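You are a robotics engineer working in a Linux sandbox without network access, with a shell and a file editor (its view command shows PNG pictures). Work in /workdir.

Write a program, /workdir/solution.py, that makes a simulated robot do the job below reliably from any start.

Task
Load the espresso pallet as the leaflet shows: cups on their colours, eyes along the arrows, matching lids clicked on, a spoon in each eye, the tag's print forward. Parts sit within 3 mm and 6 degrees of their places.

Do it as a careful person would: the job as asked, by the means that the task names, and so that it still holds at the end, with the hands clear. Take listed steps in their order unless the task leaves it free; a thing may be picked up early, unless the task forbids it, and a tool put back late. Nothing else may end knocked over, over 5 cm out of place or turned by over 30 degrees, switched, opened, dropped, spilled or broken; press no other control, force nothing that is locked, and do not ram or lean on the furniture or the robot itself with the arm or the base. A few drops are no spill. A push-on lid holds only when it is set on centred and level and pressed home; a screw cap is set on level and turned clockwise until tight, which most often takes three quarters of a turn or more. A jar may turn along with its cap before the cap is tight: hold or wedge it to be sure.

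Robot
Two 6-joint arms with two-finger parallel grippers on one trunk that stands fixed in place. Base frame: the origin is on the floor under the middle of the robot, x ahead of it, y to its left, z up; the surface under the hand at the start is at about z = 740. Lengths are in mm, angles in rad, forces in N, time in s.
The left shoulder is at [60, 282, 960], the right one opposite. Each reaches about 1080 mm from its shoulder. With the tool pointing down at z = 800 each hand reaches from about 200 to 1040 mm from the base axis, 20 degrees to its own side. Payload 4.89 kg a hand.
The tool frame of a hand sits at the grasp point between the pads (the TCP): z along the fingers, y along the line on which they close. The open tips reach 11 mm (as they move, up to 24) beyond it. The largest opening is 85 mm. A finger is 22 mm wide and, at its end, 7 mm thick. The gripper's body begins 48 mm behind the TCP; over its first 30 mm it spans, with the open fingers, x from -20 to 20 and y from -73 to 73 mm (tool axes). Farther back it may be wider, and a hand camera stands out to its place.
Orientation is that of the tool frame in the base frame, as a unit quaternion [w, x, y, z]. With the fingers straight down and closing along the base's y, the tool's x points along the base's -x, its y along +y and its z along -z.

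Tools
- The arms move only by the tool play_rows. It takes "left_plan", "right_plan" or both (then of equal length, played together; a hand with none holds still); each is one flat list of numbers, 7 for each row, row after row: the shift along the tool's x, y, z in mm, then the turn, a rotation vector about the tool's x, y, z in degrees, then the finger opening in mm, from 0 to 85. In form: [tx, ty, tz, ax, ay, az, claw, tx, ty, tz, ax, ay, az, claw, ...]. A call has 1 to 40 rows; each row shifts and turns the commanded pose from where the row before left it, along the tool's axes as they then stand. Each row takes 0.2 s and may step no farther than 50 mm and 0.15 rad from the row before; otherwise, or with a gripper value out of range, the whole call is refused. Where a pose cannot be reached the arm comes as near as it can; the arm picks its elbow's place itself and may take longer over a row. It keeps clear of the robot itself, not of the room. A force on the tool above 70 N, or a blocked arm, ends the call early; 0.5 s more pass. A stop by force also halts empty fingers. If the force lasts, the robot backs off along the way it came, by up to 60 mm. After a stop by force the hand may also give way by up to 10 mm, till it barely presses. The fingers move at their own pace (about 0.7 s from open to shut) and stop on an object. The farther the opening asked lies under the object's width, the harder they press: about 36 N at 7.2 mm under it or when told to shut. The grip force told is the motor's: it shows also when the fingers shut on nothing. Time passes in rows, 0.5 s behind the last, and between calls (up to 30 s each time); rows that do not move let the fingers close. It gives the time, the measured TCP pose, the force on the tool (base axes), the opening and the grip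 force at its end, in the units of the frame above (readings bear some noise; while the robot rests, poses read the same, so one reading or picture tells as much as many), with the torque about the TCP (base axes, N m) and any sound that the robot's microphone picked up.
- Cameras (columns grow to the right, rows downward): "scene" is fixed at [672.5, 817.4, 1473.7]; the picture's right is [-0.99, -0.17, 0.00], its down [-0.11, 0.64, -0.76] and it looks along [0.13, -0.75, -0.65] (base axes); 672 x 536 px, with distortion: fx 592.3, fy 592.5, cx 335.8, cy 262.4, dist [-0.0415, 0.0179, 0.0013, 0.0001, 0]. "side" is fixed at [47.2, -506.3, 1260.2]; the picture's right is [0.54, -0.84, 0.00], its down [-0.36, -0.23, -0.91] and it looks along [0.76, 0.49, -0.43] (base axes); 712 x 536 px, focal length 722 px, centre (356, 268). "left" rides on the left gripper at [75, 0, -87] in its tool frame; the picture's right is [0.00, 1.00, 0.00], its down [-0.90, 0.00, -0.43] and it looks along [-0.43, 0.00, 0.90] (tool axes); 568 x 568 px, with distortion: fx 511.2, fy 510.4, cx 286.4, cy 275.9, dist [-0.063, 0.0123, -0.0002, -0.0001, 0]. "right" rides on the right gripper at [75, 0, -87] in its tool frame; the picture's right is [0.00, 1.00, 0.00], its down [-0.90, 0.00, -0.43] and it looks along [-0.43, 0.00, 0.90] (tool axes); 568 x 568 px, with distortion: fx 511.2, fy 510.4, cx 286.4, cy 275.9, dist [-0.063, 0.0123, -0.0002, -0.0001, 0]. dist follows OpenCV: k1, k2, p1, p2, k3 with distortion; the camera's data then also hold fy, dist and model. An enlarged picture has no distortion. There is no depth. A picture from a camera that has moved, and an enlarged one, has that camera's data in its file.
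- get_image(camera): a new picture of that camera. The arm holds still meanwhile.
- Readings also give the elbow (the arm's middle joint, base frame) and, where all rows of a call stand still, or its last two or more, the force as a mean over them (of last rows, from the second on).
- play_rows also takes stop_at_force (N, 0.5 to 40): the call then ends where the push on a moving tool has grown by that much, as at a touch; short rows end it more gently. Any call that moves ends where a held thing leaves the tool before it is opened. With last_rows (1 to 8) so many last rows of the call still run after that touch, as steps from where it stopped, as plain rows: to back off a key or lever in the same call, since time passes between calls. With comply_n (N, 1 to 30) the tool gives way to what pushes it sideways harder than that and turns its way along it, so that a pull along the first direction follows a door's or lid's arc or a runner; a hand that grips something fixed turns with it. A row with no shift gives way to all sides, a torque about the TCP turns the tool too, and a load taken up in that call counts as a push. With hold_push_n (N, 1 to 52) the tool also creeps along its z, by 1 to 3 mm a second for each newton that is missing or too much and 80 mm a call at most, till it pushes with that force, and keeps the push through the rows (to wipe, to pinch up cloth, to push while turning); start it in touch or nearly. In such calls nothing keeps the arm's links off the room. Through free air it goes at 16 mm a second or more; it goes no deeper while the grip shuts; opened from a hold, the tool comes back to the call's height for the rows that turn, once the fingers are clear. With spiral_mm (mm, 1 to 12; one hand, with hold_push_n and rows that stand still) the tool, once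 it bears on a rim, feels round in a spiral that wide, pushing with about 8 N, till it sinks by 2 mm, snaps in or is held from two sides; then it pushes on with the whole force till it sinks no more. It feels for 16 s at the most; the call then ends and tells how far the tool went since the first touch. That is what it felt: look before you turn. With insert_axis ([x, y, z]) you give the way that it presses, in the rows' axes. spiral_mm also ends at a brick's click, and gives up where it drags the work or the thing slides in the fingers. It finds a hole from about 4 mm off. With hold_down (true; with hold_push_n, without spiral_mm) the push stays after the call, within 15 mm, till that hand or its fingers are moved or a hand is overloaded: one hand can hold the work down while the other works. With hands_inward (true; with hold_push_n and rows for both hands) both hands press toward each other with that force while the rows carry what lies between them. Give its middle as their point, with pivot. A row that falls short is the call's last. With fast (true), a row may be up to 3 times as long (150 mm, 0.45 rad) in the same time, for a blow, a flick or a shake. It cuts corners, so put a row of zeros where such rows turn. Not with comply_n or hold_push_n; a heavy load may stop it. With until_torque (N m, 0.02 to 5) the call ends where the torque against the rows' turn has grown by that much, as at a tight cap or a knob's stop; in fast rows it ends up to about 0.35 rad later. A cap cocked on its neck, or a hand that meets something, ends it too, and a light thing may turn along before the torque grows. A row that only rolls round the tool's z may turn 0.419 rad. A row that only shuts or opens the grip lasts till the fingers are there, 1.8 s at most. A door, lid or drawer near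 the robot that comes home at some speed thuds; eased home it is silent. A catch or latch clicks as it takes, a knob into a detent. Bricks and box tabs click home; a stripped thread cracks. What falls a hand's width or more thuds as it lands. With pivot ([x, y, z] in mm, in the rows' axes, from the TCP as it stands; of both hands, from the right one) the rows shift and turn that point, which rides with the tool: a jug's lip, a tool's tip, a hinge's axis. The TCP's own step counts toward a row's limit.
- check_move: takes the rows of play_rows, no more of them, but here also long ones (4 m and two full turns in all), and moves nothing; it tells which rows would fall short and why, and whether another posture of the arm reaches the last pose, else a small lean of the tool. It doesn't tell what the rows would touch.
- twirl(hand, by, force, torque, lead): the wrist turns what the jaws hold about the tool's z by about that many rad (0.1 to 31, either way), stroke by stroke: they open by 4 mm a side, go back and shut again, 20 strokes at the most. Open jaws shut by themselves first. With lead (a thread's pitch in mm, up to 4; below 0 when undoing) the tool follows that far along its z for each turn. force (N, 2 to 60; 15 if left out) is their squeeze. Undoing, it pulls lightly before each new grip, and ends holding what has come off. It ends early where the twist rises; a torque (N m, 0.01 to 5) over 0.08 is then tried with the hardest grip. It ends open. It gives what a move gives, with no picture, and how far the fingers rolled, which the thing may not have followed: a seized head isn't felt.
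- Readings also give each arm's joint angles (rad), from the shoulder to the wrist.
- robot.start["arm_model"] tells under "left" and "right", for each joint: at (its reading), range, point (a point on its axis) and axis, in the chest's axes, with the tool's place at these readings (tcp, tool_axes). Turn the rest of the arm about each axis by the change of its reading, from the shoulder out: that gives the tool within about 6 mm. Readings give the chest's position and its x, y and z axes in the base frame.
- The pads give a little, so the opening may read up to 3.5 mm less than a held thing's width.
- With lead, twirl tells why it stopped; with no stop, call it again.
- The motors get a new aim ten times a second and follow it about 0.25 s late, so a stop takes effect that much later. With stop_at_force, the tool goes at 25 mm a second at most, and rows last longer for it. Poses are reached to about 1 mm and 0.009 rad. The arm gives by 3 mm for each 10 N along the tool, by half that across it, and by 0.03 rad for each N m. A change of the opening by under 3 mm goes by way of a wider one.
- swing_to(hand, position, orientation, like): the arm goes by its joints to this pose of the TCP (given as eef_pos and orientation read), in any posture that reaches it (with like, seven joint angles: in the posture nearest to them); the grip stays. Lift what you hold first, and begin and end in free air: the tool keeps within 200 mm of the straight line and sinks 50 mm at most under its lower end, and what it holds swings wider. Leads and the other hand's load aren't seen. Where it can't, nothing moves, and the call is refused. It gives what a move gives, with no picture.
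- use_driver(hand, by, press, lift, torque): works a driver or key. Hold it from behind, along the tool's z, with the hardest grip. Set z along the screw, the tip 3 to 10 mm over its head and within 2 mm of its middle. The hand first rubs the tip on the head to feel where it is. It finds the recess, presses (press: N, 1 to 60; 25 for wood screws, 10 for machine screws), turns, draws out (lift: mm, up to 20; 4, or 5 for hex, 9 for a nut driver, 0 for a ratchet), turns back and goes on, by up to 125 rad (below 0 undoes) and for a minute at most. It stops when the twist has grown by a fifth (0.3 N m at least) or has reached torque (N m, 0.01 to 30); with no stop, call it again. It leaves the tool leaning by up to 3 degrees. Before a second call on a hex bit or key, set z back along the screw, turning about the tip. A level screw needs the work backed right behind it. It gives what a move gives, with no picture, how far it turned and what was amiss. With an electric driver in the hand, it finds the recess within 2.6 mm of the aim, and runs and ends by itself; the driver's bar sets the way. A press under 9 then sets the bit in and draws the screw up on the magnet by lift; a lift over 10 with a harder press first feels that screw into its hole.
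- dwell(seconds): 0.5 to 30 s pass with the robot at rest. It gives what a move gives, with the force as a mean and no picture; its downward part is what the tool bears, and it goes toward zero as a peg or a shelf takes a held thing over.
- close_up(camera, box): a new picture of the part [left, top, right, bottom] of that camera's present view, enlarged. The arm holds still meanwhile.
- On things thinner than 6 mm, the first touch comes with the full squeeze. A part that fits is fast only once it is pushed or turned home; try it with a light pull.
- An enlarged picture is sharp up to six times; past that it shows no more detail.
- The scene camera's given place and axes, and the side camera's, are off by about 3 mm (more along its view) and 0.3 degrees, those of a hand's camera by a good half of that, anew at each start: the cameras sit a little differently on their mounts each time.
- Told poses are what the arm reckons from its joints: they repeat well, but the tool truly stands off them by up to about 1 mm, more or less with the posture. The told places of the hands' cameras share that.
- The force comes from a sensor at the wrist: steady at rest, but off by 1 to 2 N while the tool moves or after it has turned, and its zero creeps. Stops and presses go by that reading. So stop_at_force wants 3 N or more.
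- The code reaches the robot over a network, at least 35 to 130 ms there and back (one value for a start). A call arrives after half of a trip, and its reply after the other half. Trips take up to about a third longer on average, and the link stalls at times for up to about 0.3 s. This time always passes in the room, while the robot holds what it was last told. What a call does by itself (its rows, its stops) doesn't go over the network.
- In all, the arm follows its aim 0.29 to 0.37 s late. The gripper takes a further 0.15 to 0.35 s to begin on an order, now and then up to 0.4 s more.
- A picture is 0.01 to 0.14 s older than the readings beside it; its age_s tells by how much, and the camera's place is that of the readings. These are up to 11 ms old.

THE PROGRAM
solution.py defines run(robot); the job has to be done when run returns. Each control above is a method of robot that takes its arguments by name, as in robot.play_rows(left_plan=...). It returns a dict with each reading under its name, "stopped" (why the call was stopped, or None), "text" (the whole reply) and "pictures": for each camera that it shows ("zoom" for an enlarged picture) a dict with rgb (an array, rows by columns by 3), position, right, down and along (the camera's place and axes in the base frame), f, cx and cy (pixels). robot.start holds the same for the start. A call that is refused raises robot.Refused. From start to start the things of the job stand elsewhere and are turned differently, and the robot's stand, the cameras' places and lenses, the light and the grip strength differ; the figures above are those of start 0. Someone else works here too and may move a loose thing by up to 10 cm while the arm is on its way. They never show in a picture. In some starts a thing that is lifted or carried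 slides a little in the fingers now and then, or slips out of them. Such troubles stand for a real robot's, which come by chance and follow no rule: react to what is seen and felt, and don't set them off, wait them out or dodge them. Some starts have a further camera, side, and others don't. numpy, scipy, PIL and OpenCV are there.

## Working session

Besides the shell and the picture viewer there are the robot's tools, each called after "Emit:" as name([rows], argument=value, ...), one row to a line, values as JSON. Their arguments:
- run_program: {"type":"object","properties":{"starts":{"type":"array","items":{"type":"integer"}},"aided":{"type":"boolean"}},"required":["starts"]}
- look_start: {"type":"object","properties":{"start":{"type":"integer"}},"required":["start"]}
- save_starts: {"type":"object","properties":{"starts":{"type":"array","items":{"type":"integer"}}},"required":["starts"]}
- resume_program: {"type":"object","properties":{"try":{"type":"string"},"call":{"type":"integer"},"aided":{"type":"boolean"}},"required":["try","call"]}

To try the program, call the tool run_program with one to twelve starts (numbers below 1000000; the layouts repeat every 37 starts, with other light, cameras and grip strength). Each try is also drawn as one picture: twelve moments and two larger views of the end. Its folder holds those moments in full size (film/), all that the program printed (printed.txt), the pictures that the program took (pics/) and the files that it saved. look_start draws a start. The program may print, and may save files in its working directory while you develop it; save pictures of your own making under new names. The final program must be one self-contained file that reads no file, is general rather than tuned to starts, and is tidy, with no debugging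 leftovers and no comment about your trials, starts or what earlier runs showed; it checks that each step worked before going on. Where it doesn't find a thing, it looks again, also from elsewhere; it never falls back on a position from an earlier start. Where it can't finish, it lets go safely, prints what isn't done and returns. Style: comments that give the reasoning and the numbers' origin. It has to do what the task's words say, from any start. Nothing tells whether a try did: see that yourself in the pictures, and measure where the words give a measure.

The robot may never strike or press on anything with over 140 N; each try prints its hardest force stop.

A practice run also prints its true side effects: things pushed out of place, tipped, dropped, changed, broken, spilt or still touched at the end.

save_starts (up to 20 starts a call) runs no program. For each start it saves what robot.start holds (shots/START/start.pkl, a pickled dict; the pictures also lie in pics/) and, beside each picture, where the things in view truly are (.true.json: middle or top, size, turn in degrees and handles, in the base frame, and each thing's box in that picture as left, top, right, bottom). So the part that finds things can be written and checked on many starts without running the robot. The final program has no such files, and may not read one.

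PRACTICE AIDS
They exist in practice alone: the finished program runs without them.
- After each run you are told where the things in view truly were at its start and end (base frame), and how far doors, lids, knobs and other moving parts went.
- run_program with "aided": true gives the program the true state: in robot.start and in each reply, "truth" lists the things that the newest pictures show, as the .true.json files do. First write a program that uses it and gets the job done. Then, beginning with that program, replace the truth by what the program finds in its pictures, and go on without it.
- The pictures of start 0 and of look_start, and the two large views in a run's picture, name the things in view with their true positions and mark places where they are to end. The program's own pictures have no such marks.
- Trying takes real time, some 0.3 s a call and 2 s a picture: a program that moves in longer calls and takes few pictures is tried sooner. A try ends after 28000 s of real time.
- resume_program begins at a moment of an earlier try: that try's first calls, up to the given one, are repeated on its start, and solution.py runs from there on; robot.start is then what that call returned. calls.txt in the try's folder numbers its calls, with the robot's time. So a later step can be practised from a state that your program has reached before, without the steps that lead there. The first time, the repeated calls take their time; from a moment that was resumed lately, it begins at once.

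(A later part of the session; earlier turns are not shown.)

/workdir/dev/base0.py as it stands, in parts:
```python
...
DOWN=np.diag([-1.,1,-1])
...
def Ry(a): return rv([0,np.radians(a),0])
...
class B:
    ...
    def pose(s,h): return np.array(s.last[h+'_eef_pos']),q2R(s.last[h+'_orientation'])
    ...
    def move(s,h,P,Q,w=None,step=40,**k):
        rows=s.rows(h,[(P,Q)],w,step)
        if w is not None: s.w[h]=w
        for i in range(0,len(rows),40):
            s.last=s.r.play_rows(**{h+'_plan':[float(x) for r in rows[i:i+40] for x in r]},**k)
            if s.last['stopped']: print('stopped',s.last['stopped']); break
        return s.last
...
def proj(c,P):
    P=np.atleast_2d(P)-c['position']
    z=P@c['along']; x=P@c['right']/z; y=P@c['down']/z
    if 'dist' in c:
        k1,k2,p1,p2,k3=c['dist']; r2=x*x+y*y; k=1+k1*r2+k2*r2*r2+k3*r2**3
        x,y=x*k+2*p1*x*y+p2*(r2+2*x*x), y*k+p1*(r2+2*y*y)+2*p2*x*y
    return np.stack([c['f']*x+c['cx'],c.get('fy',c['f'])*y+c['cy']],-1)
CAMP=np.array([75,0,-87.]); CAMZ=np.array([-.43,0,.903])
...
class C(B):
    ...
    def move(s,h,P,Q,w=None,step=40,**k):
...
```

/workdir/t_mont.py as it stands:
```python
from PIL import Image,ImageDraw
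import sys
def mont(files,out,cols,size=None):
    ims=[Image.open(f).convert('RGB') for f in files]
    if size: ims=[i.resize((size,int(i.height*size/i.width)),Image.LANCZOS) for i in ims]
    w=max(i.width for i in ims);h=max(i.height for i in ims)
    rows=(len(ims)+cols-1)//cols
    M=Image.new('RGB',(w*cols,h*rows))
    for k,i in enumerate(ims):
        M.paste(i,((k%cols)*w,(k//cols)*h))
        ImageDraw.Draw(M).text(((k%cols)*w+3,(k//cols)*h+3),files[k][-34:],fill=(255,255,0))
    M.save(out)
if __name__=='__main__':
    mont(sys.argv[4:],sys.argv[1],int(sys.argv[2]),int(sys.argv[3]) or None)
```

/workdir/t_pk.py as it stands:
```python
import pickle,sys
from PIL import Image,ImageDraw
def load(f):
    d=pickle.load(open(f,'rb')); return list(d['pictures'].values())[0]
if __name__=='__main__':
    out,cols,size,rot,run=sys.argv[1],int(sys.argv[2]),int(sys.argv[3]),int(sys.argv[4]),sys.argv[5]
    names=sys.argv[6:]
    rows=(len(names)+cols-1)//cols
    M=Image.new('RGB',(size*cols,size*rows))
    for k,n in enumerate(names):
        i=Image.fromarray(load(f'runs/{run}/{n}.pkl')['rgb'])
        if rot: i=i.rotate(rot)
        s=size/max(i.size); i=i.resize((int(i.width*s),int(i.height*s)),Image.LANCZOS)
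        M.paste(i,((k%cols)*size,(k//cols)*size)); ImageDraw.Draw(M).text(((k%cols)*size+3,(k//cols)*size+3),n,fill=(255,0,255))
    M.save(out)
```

View /workdir/v/a.png

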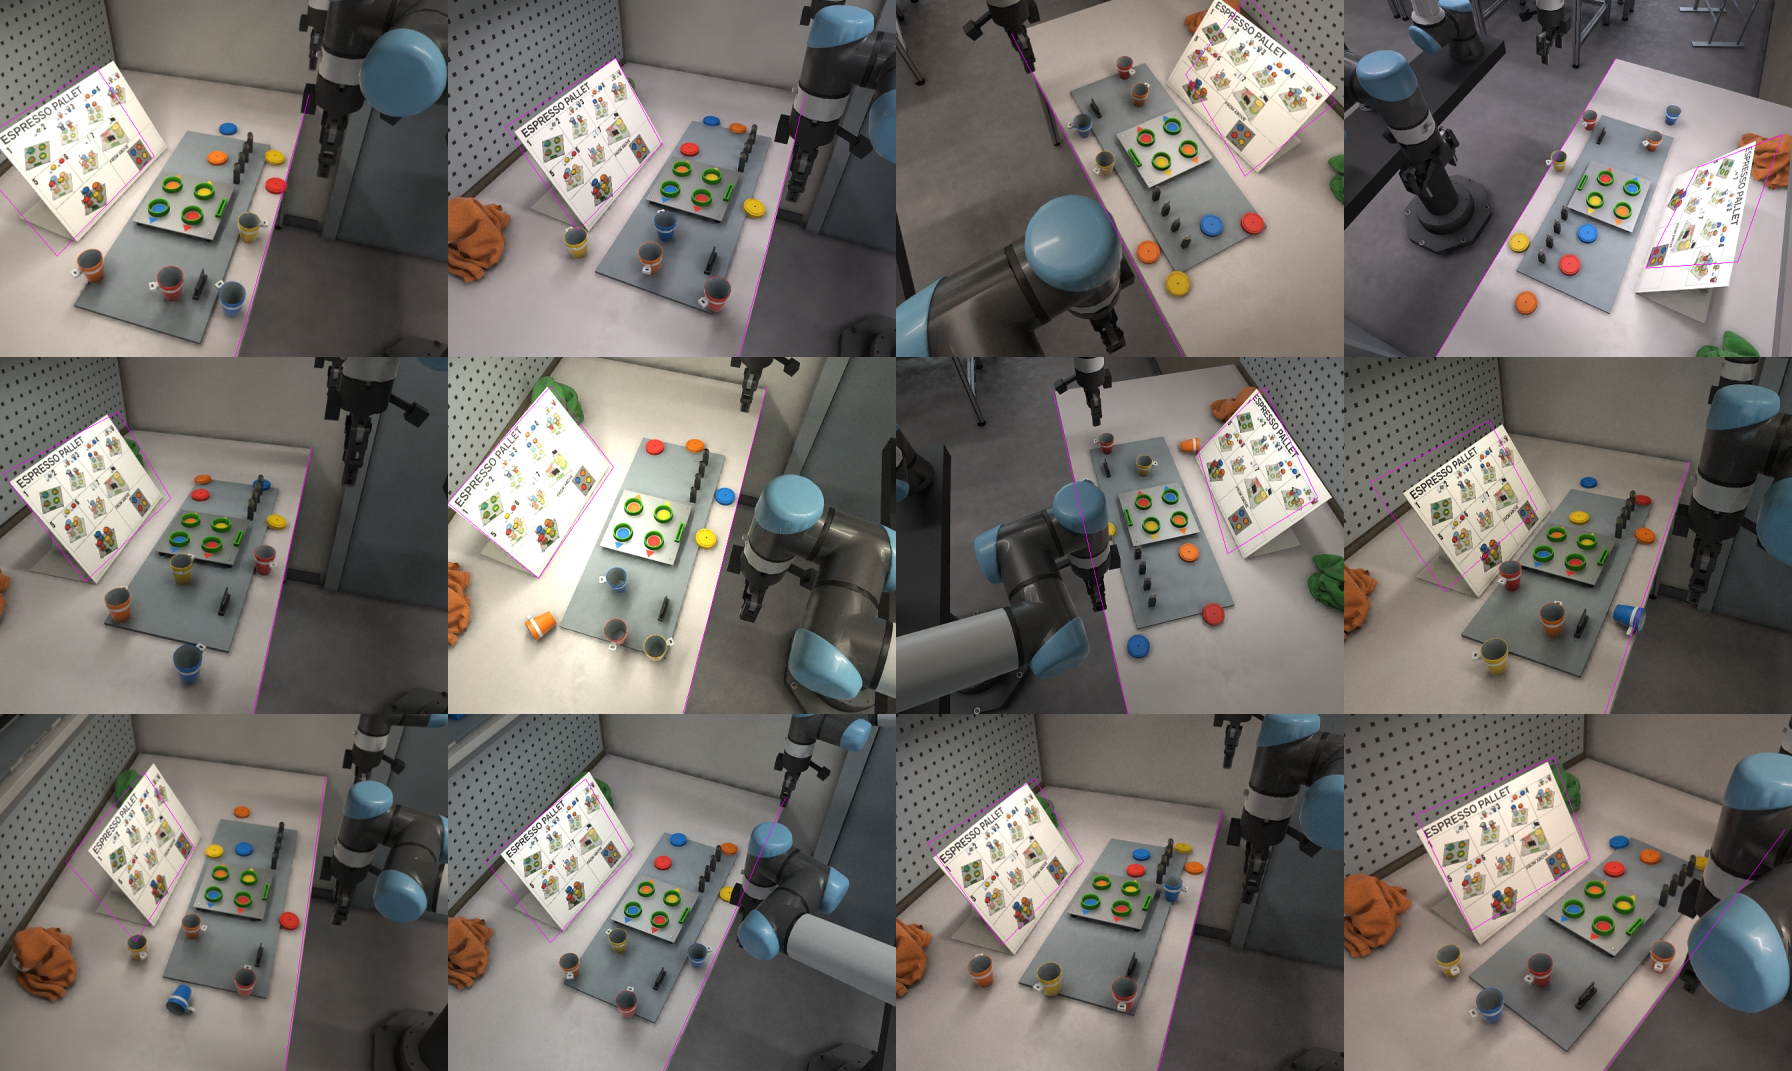

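```bash
cd /workdir; cat > t_hue.py <<'E'
import pickle,json,numpy as np,cv2
out=[];ims=[]
for s in range(37):
    d=pickle.load(open(f'shots/{s}/start.pkl','rb'))
    for c in ['left','right']:
        im=cv2.GaussianBlur(d['pictures'][c]['rgb'],(0,0),1).astype(np.float32)/255
        hsv=cv2.cvtColor(im,cv2.COLOR_RGB2HSV)
        for t in json.load(open(f'shots/{s}/pics/000_{c}.true.json'))['things']:
            if t['name'] in('espresso cup','espresso lid'):
                l,tp,r,b=t['box']; p=hsv[max(tp,0):b,max(l,0):r].reshape(-1,3)
                p=p[(p[:,1]>.45)&(p[:,2]>.1)]
                if len(p)<400: continue
                h=(p[:,0]+60)%360-60
                out.append((np.median(h),*np.percentile(h,[5,95]),np.median(p[:,1]),np.median(p[:,2]),t['name'][-3:]=='cup'))
        bg=hsv[40:330].reshape(-1,3); bg=bg[(bg[:,2]>.3)]
        ims.append((np.percentile(bg[:,1],70),np.percentile(bg[:,2],90)))
o=np.array(out); np.set_printoptions(precision=2,suppress=True)
for a,b in [(-30,10),(10,35),(35,70),(180,240)]:
  for cup in (0,1):
    k=(o[:,0]>a)&(o[:,0]<b)&(o[:,5]==cup); print(a,cup,k.sum(),'min',o[k].min(0)[:5],'med',np.median(o[k],0)[:5],'max',o[k].max(0)[:5])
print(np.percentile(np.array(ims),[0,50,100],axis=0))
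E
python3 t_hue.py; python3 t_mont.py v/a.png 6 300 shots/{3,7,12,16,20,36}/pics/000_left.png shots/{3,7,12,16,20,36}/pics/000_right.png shots/{9,14,19,21,29,33}/pics/000_left.png
```

```text
Traceback (most recent call last):
  File "/workdir/t_hue.py", line 10, in <module>
    l,tp,r,b=t['box']; p=hsv[max(tp,0):b,max(l,0):r].reshape(-1,3)
             ~^^^^^^^
KeyError: 'box'
```

View /workdir/v/a.png

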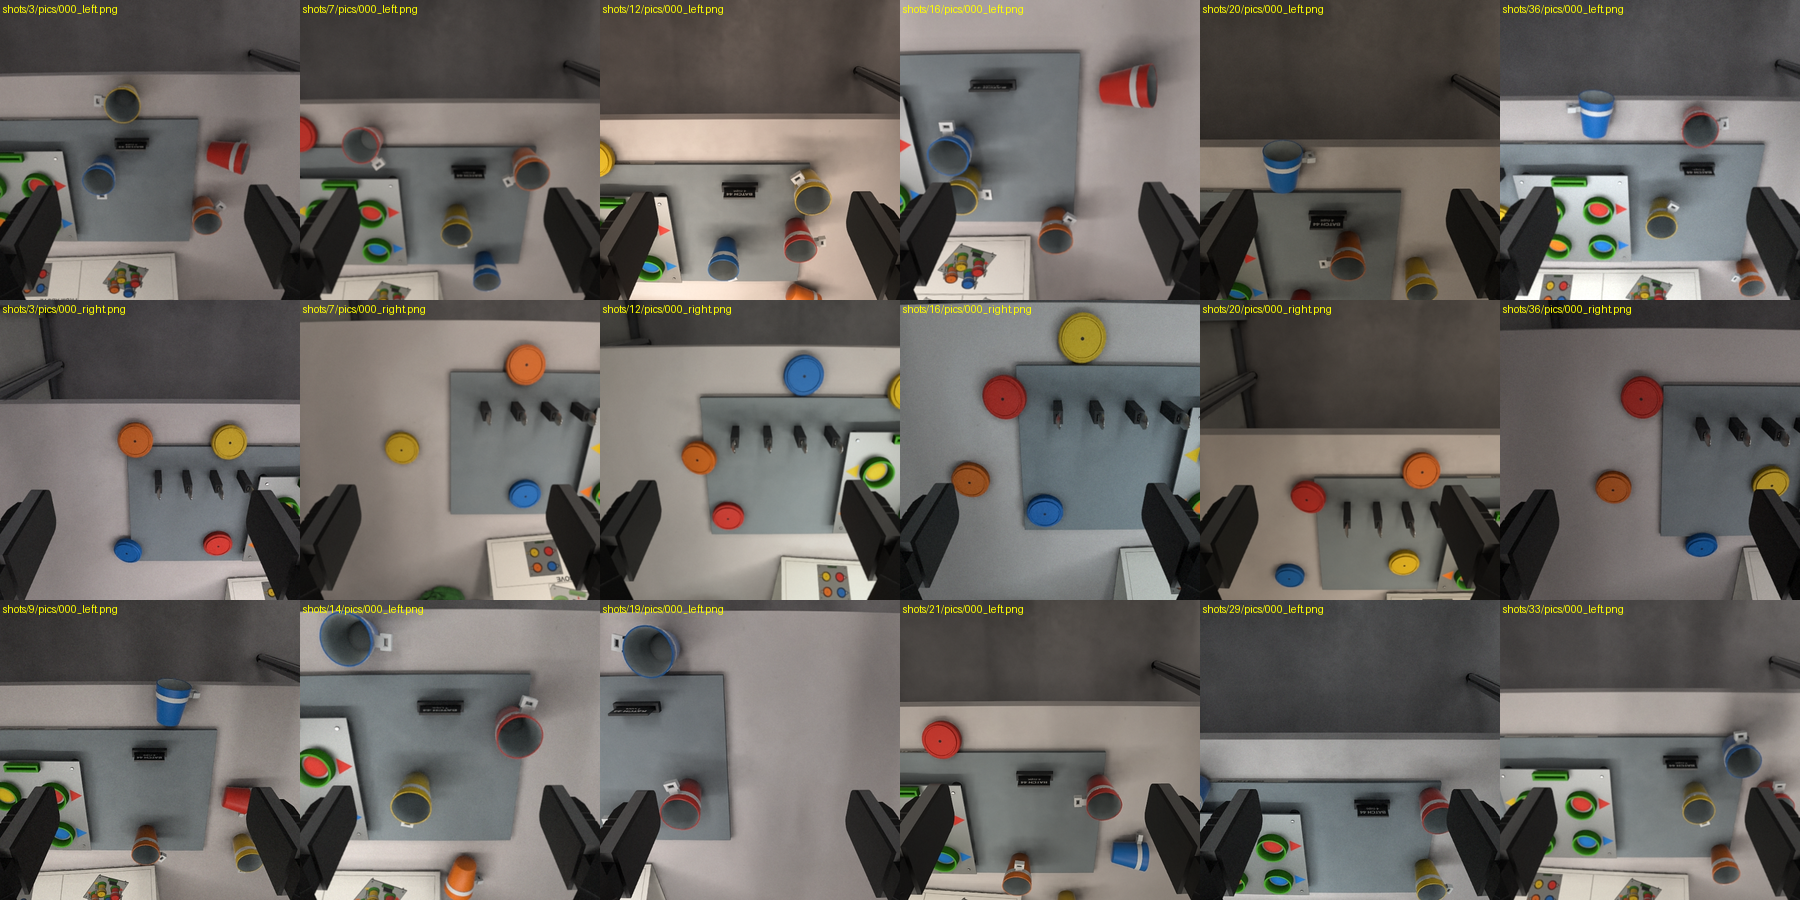

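```bash
cd /workdir; sed -i "s/if t\['name'\] in('espresso cup','espresso lid'):/if t['name'] in('espresso cup','espresso lid') and 'box' in t:/" t_hue.py; python3 t_hue.py
cat dev/base0.py > solution.py; cat >> solution.py <<'E'
def run(robot):
    b=C(robot)
    th=robot.start['truth']
    tag=[t for t in th if t['name']=='batch tag'][0]['centre']; Bc=np.array([tag[0]+100,tag[1]-220,0])
    def keep(h,name,rep):
        pickle.dump(dict(pictures=rep['pictures'],truth=rep['truth'],hand=h,p=b.pose(h)[0],R=b.pose(h)[1],w=b.last[h+'_width'],B=Bc),open(name+'.pkl','wb'))
    def view(h,T,pitch,dist,name,size=None):
        R=Ry(-pitch)@DOWN; T=np.array(T,float)
        P=T-R@(CAMP+CAMZ*dist); s=1 if h=='left' else -1
        d=P[:2]-[60,420*s]; lim=870+3.5*pitch
        if np.linalg.norm(d)>lim: P[:2]-=d*(1-lim/np.linalg.norm(d))
        b.move(h,P,R,step=49)
        if size is None: rep=robot.get_image(camera=h)
        else:
            p,Q=b.pose(h); c=dict(position=p+Q@CAMP,right=Q@[0,1,0],down=Q@[-.903,0,-.43],along=Q@CAMZ,f=511.2,cx=286.4,cy=275.9)
            u=proj(c,T)[0]; s=size/2/np.linalg.norm(T-c['position'])*511
            rep=robot.close_up(camera=h,box=[int(max(0,u[0]-s)),int(max(0,u[1]-s)),int(min(568,u[0]+s)),int(min(568,u[1]+s))])
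        keep(h,name,rep)
    b.move('right',[560,-400,1080],DOWN,step=49)
    view('left',Bc+[270,0,840],35,680,'leaflet')
    view('left',Bc+[0,0,770],5,400,'pallet')
    view('left',Bc+[-90,230,760],20,520,'s0')
    view('left',Bc+[110,300,760],20,480,'s1')
    for i,t in enumerate(t for t in th if t['name']=='espresso cup'): view('left',t['centre'],0,260,'cup%d'%i,130)
    view('left',tag,20,260,'tag',110)
    b.move('left',[560,400,1080],DOWN,step=49)
    view('right',Bc+[-90,-230,760],20,520,'s2')
    view('right',Bc+[110,-300,760],20,480,'s3')
    for i,t in enumerate(t for t in th if t['name']=='espresso lid'): view('right',t['centre'],10,240,'lid%d'%i,110)
    view('right',Bc+[-85,-205,790],15,280,'spoons',220)
E
```

```text
-30 0 39 min [ 2.06 -1.11  2.61  0.68  0.48] med [3.75 2.94 4.25 0.76 0.73] max [4.9  4.33 7.06 0.81 0.91]
-30 1 30 min [-0.9  -3.87  1.48  0.55  0.2 ] med [3.33 1.95 4.26 0.61 0.46] max [5.26 4.24 8.   0.79 0.68]
10 0 35 min [20.97 19.09 21.82  0.61  0.48] med [22.54 20.68 23.3   0.79  0.75] max [24.29 22.37 25.26  0.89  0.93]
10 1 31 min [18.59 15.79 20.    0.54  0.27] med [21.56 18.53 23.51  0.69  0.4 ] max [24.71 21.   36.39  0.8   0.94]
35 0 33 min [42.31 38.4  42.81  0.74  0.53] med [45.97 43.53 46.52  0.8   0.72] max [50.   48.7  50.88  0.87  0.93]
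35 1 34 min [39.78 31.71 42.16  0.54  0.31] med [45.23 42.86 47.19  0.67  0.4 ] max [ 50.14  48.85 212.62   0.76   0.69]
180 0 37 min [209.07 208.28 211.28   0.67   0.45] med [211.55 210.89 213.19   0.74   0.6 ] max [214.13 213.2  215.76   0.85   0.81]
180 1 33 min [208.92  46.15 211.94   0.51   0.28] med [212.94 210.86 216.     0.62   0.4 ] max [216.14 214.29 220.     0.78   0.76]
[[0.02 0.49]
 [0.08 0.69]
 [0.19 1.  ]]
```

Emit:
run_program(starts=[3,7,9,12,16,20,36,51,43], aided=true)

```text
start 3: the program ran to its end; ended at 38 s after 34 calls; force stops 0; side effects: none; picture: runs/007_start3/film.png
truly, at the start (base frame, mm): espresso cup middle [754.0, 282.0, 779.0], turned 1.0 degrees; tasting spoon middle [715.0, -15.0, 787.0], turned -90.0 degrees; espresso cup middle [836.0, 476.0, 771.0], turned 140.0 degrees; tasting spoon middle [715.0, -65.0, 787.0], turned -90.0 degrees; espresso cup middle [715.0, 505.0, 765.0], turned 112.0 degrees; tasting spoon middle [715.0, -115.0, 787.0], turned -90.0 degrees; espresso cup middle [618.0, 318.0, 771.0], turned -96.0 degrees; tasting spoon middle [715.0, -165.0, 787.0], turned -90.0 degrees; batch tag middle [700.0, 335.0, 766.0], turned -90.0 degrees; espresso lid middle [904.0, -227.0, 753.0], turned 168.0 degrees; espresso lid middle [646.0, -204.0, 752.0], turned 27.0 degrees; espresso lid middle [882.0, -39.0, 755.0], turned 21.0 degrees; espresso lid middle [649.0, -45.0, 753.0], turned 11.0 degrees
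truly, at the end (base frame, mm): espresso cup middle [754.0, 282.0, 779.0], turned 1.0 degrees; tasting spoon middle [715.0, -15.0, 787.0], turned -90.0 degrees; espresso cup middle [836.0, 476.0, 771.0], turned 140.0 degrees; tasting spoon middle [715.0, -65.0, 787.0], turned -90.0 degrees; espresso cup middle [715.0, 505.0, 765.0], turned 112.0 degrees; tasting spoon middle [715.0, -115.0, 787.0], turned -90.0 degrees; espresso cup middle [618.0, 318.0, 771.0], turned -96.0 degrees; tasting spoon middle [715.0, -165.0, 787.0], turned -90.0 degrees; batch tag middle [700.0, 335.0, 766.0], turned -90.0 degrees; espresso lid middle [904.0, -227.0, 753.0], turned 168.0 degrees; espresso lid middle [646.0, -204.0, 752.0], turned 27.0 degrees; espresso lid middle [882.0, -39.0, 755.0], turned 21.0 degrees; espresso lid middle [649.0, -45.0, 753.0], turned 11.0 degrees; espresso pallet middle [815.0, 115.0, 765.0], turned -90.0 degrees; cup set board middle [800.0, 115.0, 768.0], turned -90.0 degrees

start 7: the program ran to its end; ended at 39 s after 34 calls; force stops 0; side effects: none; picture: runs/007_start7/film.png
truly, at the start (base frame, mm): espresso cup middle [925.0, 226.0, 779.0], turned 18.0 degrees; tasting spoon middle [715.0, -165.0, 787.0], turned -90.0 degrees; espresso cup middle [682.0, 271.0, 779.0], turned -61.0 degrees; tasting spoon middle [715.0, -215.0, 787.0], turned -90.0 degrees; espresso cup middle [644.0, 28.0, 776.0], turned 35.0 degrees; tasting spoon middle [715.0, -265.0, 787.0], turned -90.0 degrees; espresso cup middle [803.0, 166.0, 779.0], turned 16.0 degrees; tasting spoon middle [715.0, -315.0, 787.0], turned -90.0 degrees; batch tag middle [700.0, 185.0, 766.0], turned -90.0 degrees; espresso lid middle [886.0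, -229.0, 755.0], turned 81.0 degrees; espresso lid middle [648.0, -255.0, 753.0], turned -39.0 degrees; espresso lid middle [633.0, -98.0, 751.0], turned -147.0 degrees; espresso lid middle [793.0, -455.0, 747.0], turned 47.0 degrees
truly, at the end (base frame, mm): espresso cup middle [925.0, 226.0, 779.0], turned 18.0 degrees; tasting spoon middle [715.0, -165.0, 787.0], turned -90.0 degrees; espresso cup middle [682.0, 271.0, 779.0], turned -61.0 degrees; tasting spoon middle [715.0, -215.0, 787.0], turned -90.0 degrees; espresso cup middle [644.0, 28.0, 776.0], turned 35.0 degrees; tasting spoon middle [715.0, -265.0, 787.0], turned -90.0 degrees; espresso cup middle [803.0, 166.0, 779.0], turned 16.0 degrees; tasting spoon middle [715.0, -315.0, 787.0], turned -90.0 degrees; batch tag middle [700.0, 185.0, 766.0], turned -90.0 degrees; espresso lid middle [886.0, -229.0, 755.0], turned 81.0 degrees; espresso lid middle [648.0, -255.0, 753.0], turned -39.0 degrees; espresso lid middle [633.0, -98.0, 751.0], turned -147.0 degrees; espresso lid middle [793.0, -455.0, 747.0], turned 47.0 degrees; espresso pallet middle [815.0, -35.0, 765.0], turned -90.0 degrees; cup set board middle [800.0, -35.0, 768.0], turned -90.0 degrees

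start 9: the program ran to its end; ended at 35 s after 34 calls; force stops 0; side effects: none; picture: runs/007_start9/film.png
truly, at the start (base frame, mm): espresso cup middle [609.0, 327.0, 759.0], turned 86.0 degrees; tasting spoon middle [715.0, -65.0, 787.0], turned -90.0 degrees; espresso cup middle [890.0, 285.0, 779.0], turned 53.0 degrees; tasting spoon middle [715.0, -115.0, 787.0], turned -90.0 degrees; espresso cup middle [802.0, 454.0, 759.0], turned -6.0 degrees; tasting spoon middle [715.0, -165.0, 787.0], turned -90.0 degrees; espresso cup middle [925.0, 480.0, 771.0], turned -9.0 degrees; tasting spoon middle [715.0, -215.0, 787.0], turned -90.0 degrees; batch tag middle [700.0, 285.0, 766.0], turned -90.0 degrees; espresso lid middle [620.0, -105.0, 747.0], turned -60.0 degrees; espresso lid middle [654.0, -300.0, 747.0], turned -41.0 degrees; espresso lid middle [767.0, -284.0, 752.0], turned -106.0 degrees; espresso lid middle [1035.0, -207.0, 747.0], turned -5.0 degrees; espresso pallet middle [815.0, 65.0, 765.0], turned -90.0 degrees; cup set board middle [800.0, 65.0, 768.0], turned -90.0 degrees
truly, at the end (base frame, mm): espresso cup middle [609.0, 327.0, 759.0], turned 86.0 degrees; tasting spoon middle [715.0, -65.0, 787.0], turned -90.0 degrees; espresso cup middle [890.0, 285.0, 779.0], turned 53.0 degrees; tasting spoon middle [715.0, -115.0, 787.0], turned -90.0 degrees; espresso cup middle [802.0, 454.0, 759.0], turned -6.0 degrees; tasting spoon middle [715.0, -165.0, 787.0], turned -90.0 degrees; espresso cup middle [925.0, 480.0, 771.0], turned -9.0 degrees; tasting spoon middle [715.0, -215.0, 787.0], turned -90.0 degrees; batch tag middle [700.0, 285.0, 766.0], turned -90.0 degrees; espresso lid middle [620.0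, -105.0, 747.0], turned -60.0 degrees; espresso lid middle [654.0, -300.0, 747.0], turned -41.0 degrees; espresso lid middle [767.0, -284.0, 752.0], turned -106.0 degrees; espresso lid middle [1035.0, -207.0, 747.0], turned -5.0 degrees; espresso pallet middle [815.0, 65.0, 765.0], turned -90.0 degrees; cup set board middle [800.0, 65.0, 768.0], turned -90.0 degrees

start 12: the program ran to its end; ended at 36 s after 34 calls; force stops 0; side effects: none; picture: runs/007_start12/film.png
truly, at the start (base frame, mm): espresso cup middle [840.0, 159.0, 779.0], turned 19.0 degrees; tasting spoon middle [715.0, -165.0, 787.0], turned -90.0 degrees; espresso cup middle [985.0, 307.0, 760.0], turned -32.0 degrees; tasting spoon middle [715.0, -215.0, 787.0], turned -90.0 degrees; espresso cup middle [786.0, 292.0, 779.0], turned 98.0 degrees; tasting spoon middle [715.0, -265.0, 787.0], turned -90.0 degrees; espresso cup middle [679.0, 289.0, 779.0], turned -142.0 degrees; tasting spoon middle [715.0, -315.0, 787.0], turned -90.0 degrees; batch tag middle [700.0, 185.0, 766.0], turned -90.0 degrees; espresso lid middle [626.0, -211.0, 747.0], turned -163.0 degrees; espresso lid middle [764.0, -379.0, 753.0], turned 80.0 degrees; espresso lid middle [888.0, -334.0, 755.0], turned -36.0 degrees; espresso lid middle [647.0, -48.0, 753.0], turned -132.0 degrees; espresso pallet middle [815.0, -35.0, 765.0], turned -90.0 degrees; cup set board middle [800.0, -35.0, 768.0], turned -90.0 degrees
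truly, at the end (base frame, mm): espresso cup middle [840.0, 159.0, 779.0], turned 19.0 degrees; tasting spoon middle [715.0, -165.0, 787.0], turned -90.0 degrees; espresso cup middle [985.0, 307.0, 760.0], turned -32.0 degrees; tasting spoon middle [715.0, -215.0, 787.0], turned -90.0 degrees; espresso cup middle [786.0, 292.0, 779.0], turned 98.0 degrees; tasting spoon middle [715.0, -265.0, 787.0], turned -90.0 degrees; espresso cup middle [679.0, 289.0, 779.0], turned -142.0 degrees; tasting spoon middle [715.0, -315.0, 787.0], turned -90.0 degrees; batch tag middle [700.0, 185.0, 766.0], turned -90.0 degrees; espresso lid middle [626.0, -211.0, 747.0], turned -163.0 degrees; espresso lid middle [764.0, -379.0, 753.0], turned 80.0 degrees; espresso lid middle [888.0, -334.0, 755.0], turned -36.0 degrees; espresso lid middle [647.0, -48.0, 753.0], turned -132.0 degrees; espresso pallet middle [815.0, -35.0, 765.0], turned -90.0 degrees; cup set board middle [800.0, -35.0, 768.0], turned -90.0 degrees

start 16: the program ran to its end; ended at 35 s after 34 calls; force stops 0; side effects: none; picture: runs/007_start16/film.png
truly, at the start (base frame, mm): espresso cup middle [771.0, 280.0, 779.0], turned -180.0 degrees; tasting spoon middle [715.0, -15.0, 787.0], turned -90.0 degrees; espresso cup middle [917.0, 423.0, 779.0], turned 146.0 degrees; tasting spoon middle [715.0, -65.0, 787.0], turned -90.0 degrees; espresso cup middle [698.0, 513.0, 764.0], turned 104.0 degrees; tasting spoon middle [715.0, -115.0, 787.0], turned -90.0 degrees; espresso cup middle [846.0, 292.0, 779.0], turned 90.0 degrees; tasting spoon middle [715.0, -165.0, 787.0], turned -90.0 degrees; batch tag middle [700.0, 335.0, 766.0], turned -90.0 degrees; espresso lid middle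 [893.0, -184.0, 755.0], turned -113.0 degrees; espresso lid middle [838.0, -302.0, 747.0], turned -4.0 degrees; espresso lid middle [702.0, -237.0, 752.0], turned -55.0 degrees; espresso lid middle [627.0, -135.0, 747.0], turned 25.0 degrees; espresso pallet middle [815.0, 115.0, 765.0], turned -90.0 degrees; cup set board middle [800.0, 115.0, 768.0], turned -90.0 degrees
truly, at the end (base frame, mm): espresso cup middle [771.0, 280.0, 779.0], turned -180.0 degrees; tasting spoon middle [715.0, -15.0, 787.0], turned -90.0 degrees; espresso cup middle [917.0, 423.0, 779.0], turned 146.0 degrees; tasting spoon middle [715.0, -65.0, 787.0], turned -90.0 degrees; espresso cup middle [698.0, 513.0, 764.0], turned 104.0 degrees; tasting spoon middle [715.0, -115.0, 787.0], turned -90.0 degrees; espresso cup middle [846.0, 292.0, 779.0], turned 90.0 degrees; tasting spoon middle [715.0, -165.0, 787.0], turned -90.0 degrees; batch tag middle [700.0, 335.0, 766.0], turned -90.0 degrees; espresso lid middle [893.0, -184.0, 755.0], turned -113.0 degrees; espresso lid middle [838.0, -302.0, 747.0], turned -4.0 degrees; espresso lid middle [702.0, -237.0, 752.0], turned -55.0 degrees; espresso lid middle [627.0, -135.0, 747.0], turned 25.0 degrees; espresso pallet middle [815.0, 115.0, 765.0], turned -90.0 degrees; cup set board middle [800.0, 115.0, 768.0], turned -90.0 degrees

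start 20: the program ran to its end; ended at 39 s after 34 calls; force stops 0; side effects: none; picture: runs/007_start20/film.png
truly, at the start (base frame, mm): espresso cup middle [708.0, 84.0, 759.0], turned 85.0 degrees; tasting spoon middle [815.0, -215.0, 787.0], turned -90.0 degrees; espresso cup middle [856.0, 158.0, 779.0], turned -85.0 degrees; tasting spoon middle [815.0, -265.0, 787.0], turned -90.0 degrees; espresso cup middle [1006.0, 84.0, 779.0], turned 85.0 degrees; tasting spoon middle [815.0, -315.0, 787.0], turned -90.0 degrees; espresso cup middle [933.0, 294.0, 771.0], turned 29.0 degrees; tasting spoon middle [815.0, -365.0, 787.0], turned -90.0 degrees; batch tag middle [800.0, 135.0, 766.0], turned -90.0 degrees; espresso lid middle [999.0, -485.0, 747.0], turned -1.0 degrees; espresso lid middle [743.0, -246.0, 752.0], turned 40.0 degrees; espresso lid middle [795.0, -431.0, 753.0], turned -36.0 degrees; espresso lid middle [950.0, -256.0, 755.0], turned -96.0 degrees
truly, at the end (base frame, mm): espresso cup middle [708.0, 84.0, 759.0], turned 85.0 degrees; tasting spoon middle [815.0, -215.0, 787.0], turned -90.0 degrees; espresso cup middle [856.0, 158.0, 779.0], turned -85.0 degrees; tasting spoon middle [815.0, -265.0, 787.0], turned -90.0 degrees; espresso cup middle [1006.0, 84.0, 779.0], turned 85.0 degrees; tasting spoon middle [815.0, -315.0, 787.0], turned -90.0 degrees; espresso cup middle [933.0, 294.0, 771.0], turned 29.0 degrees; tasting spoon middle [815.0, -365.0, 787.0], turned -90.0 degrees; batch tag middle [800.0, 135.0, 766.0], turned -90.0 degrees; espresso lid middle [999.0, -485.0, 747.0], turned -1.0 degrees; espresso lid middle [743.0, -246.0, 752.0], turned 40.0 degrees; espresso lid middle [795.0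, -431.0, 753.0], turned -36.0 degrees; espresso lid middle [950.0, -256.0, 755.0], turned -96.0 degrees; espresso pallet middle [915.0, -85.0, 765.0], turned -90.0 degrees; cup set board middle [900.0, -85.0, 768.0], turned -90.0 degrees

start 36: the program ran to its end; ended at 41 s after 34 calls; force stops 0; side effects: none; picture: runs/007_start36/film.png
truly, at the start (base frame, mm): espresso cup middle [602.0, 61.0, 766.0], turned -96.0 degrees; tasting spoon middle [715.0, -115.0, 787.0], turned -90.0 degrees; espresso cup middle [956.0, 355.0, 771.0], turned -113.0 degrees; tasting spoon middle [715.0, -165.0, 787.0], turned -90.0 degrees; espresso cup middle [612.0, 234.0, 771.0], turned 99.0 degrees; tasting spoon middle [715.0, -215.0, 787.0], turned -90.0 degrees; espresso cup middle [779.0, 177.0, 779.0], turned 149.0 degrees; tasting spoon middle [715.0, -265.0, 787.0], turned -90.0 degrees; batch tag middle [700.0, 235.0, 766.0], turned -90.0 degrees; espresso lid middle [960.0, -243.0, 752.0], turned -87.0 degrees; espresso lid middle [832.0, -400.0, 747.0], turned -98.0 degrees; espresso lid middle [677.0, -350.0, 751.0], turned -86.0 degrees; espresso lid middle [819.0, -141.0, 755.0], turned 12.0 degrees; espresso pallet middle [815.0, 15.0, 765.0], turned -90.0 degrees; cup set board middle [800.0, 15.0, 768.0], turned -90.0 degrees
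truly, at the end (base frame, mm): espresso cup middle [602.0, 61.0, 766.0], turned -96.0 degrees; tasting spoon middle [715.0, -115.0, 787.0], turned -90.0 degrees; espresso cup middle [956.0, 355.0, 771.0], turned -113.0 degrees; tasting spoon middle [715.0, -165.0, 787.0], turned -90.0 degrees; espresso cup middle [612.0, 234.0, 771.0], turned 99.0 degrees; tasting spoon middle [715.0, -215.0, 787.0], turned -90.0 degrees; espresso cup middle [779.0, 177.0, 779.0], turned 149.0 degrees; tasting spoon middle [715.0, -265.0, 787.0], turned -90.0 degrees; batch tag middle [700.0, 235.0, 766.0], turned -90.0 degrees; espresso lid middle [960.0, -243.0, 752.0], turned -87.0 degrees; espresso lid middle [832.0, -400.0, 747.0], turned -98.0 degrees; espresso lid middle [677.0, -350.0, 751.0], turned -86.0 degrees; espresso lid middle [819.0, -141.0, 755.0], turned 12.0 degrees; espresso pallet middle [815.0, 15.0, 765.0], turned -90.0 degrees; cup set board middle [800.0, 15.0, 768.0], turned -90.0 degrees

start 51: the program ran to its end; ended at 37 s after 34 calls; force stops 0; side effects: none; picture: runs/007_start51/film.png
truly, at the start (base frame, mm): espresso cup middle [615.0, 251.0, 771.0], turned 84.0 degrees; tasting spoon middle [715.0, -15.0, 787.0], turned -90.0 degrees; espresso cup middle [1014.0, 375.0, 759.0], turned 75.0 degrees; tasting spoon middle [715.0, -65.0, 787.0], turned -90.0 degrees; espresso cup middle [712.0, 429.0, 779.0], turned 166.0 degrees; tasting spoon middle [715.0, -115.0, 787.0], turned -90.0 degrees; espresso cup middle [828.0, 294.0, 779.0], turned -14.0 degrees; tasting spoon middle [715.0, -165.0, 787.0], turned -90.0 degrees; batch tag middle [700.0, 335.0, 766.0], turned -90.0 degrees; espresso lid middle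 [650.0, -265.0, 747.0], turned 150.0 degrees; espresso lid middle [867.0, -38.0, 755.0], turned -169.0 degrees; espresso lid middle [871.0, -232.0, 753.0], turned 77.0 degrees; espresso lid middle [643.0, 96.0, 752.0], turned 31.0 degrees
truly, at the end (base frame, mm): espresso cup middle [615.0, 251.0, 771.0], turned 84.0 degrees; tasting spoon middle [715.0, -15.0, 787.0], turned -90.0 degrees; espresso cup middle [1014.0, 375.0, 759.0], turned 75.0 degrees; tasting spoon middle [715.0, -65.0, 787.0], turned -90.0 degrees; espresso cup middle [712.0, 429.0, 779.0], turned 166.0 degrees; tasting spoon middle [715.0, -115.0, 787.0], turned -90.0 degrees; espresso cup middle [828.0, 294.0, 779.0], turned -14.0 degrees; tasting spoon middle [715.0, -165.0, 787.0], turned -90.0 degrees; batch tag middle [700.0, 335.0, 766.0], turned -90.0 degrees; espresso lid middle [650.0, -265.0, 747.0], turned 150.0 degrees; espresso lid middle [867.0, -38.0, 755.0], turned -169.0 degrees; espresso lid middle [871.0, -232.0, 753.0], turned 77.0 degrees; espresso lid middle [643.0, 96.0, 752.0], turned 31.0 degrees; espresso pallet middle [815.0, 115.0, 765.0], turned -90.0 degrees; cup set board middle [800.0, 115.0, 768.0], turned -90.0 degrees

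start 43: the program ran to its end; ended at 34 s after 34 calls; force stops 0; side effects: none; picture: runs/007_start43/film.png
truly, at the start (base frame, mm): espresso cup middle [956.0, 438.0, 771.0], turned 97.0 degrees; tasting spoon middle [765.0, -115.0, 787.0], turned -90.0 degrees; espresso cup middle [923.0, 261.0, 779.0], turned -126.0 degrees; tasting spoon middle [765.0, -165.0, 787.0], turned -90.0 degrees; espresso cup middle [685.0, 268.0, 771.0], turned -98.0 degrees; tasting spoon middle [765.0, -215.0, 787.0], turned -90.0 degrees; espresso cup middle [660.0, 52.0, 771.0], turned -136.0 degrees; tasting spoon middle [765.0, -265.0, 787.0], turned -90.0 degrees; batch tag middle [750.0, 235.0, 766.0], turned -90.0 degrees; espresso lid middle [850.0, -135.0, 755.0], turned 88.0 degrees; espresso lid middle [778.0, -386.0, 747.0], turned -115.0 degrees; espresso lid middle [841.0, -245.0, 755.0], turned -159.0 degrees; espresso lid middle [677.0, -242.0, 747.0], turned 40.0 degrees
truly, at the end (base frame, mm): espresso cup middle [956.0, 438.0, 771.0], turned 97.0 degrees; tasting spoon middle [765.0, -115.0, 787.0], turned -90.0 degrees; espresso cup middle [923.0, 261.0, 779.0], turned -126.0 degrees; tasting spoon middle [765.0, -165.0, 787.0], turned -90.0 degrees; espresso cup middle [685.0, 268.0, 771.0], turned -98.0 degrees; tasting spoon middle [765.0, -215.0, 787.0], turned -90.0 degrees; espresso cup middle [660.0, 52.0, 771.0], turned -136.0 degrees; tasting spoon middle [765.0, -265.0, 787.0], turned -90.0 degrees; batch tag middle [750.0, 235.0, 766.0], turned -90.0 degrees; espresso lid middle [850.0, -135.0, 755.0], turned 88.0 degrees; espresso lid middle [778.0, -386.0, 747.0], turned -115.0 degrees; espresso lid middle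 [841.0, -245.0, 755.0], turned -159.0 degrees; espresso lid middle [677.0, -242.0, 747.0], turned 40.0 degrees; espresso pallet middle [865.0, 15.0, 765.0], turned -90.0 degrees; cup set board middle [850.0, 15.0, 768.0], turned -90.0 degrees
```

```bash
cd /workdir; ls runs; R=$(ls runs | grep start9$); python3 t_pk.py v/a.png 5 360 0 $R leaflet pallet s0 s1 s2 cup0 cup1 cup2 cup3 tag lid0 lid1 lid2 s3 spoons
```

```text
003_start0
004_start0
005_start0
006_start0
007_start12
007_start16
007_start20
007_start3
007_start36
007_start43
007_start51
007_start7
007_start9
```

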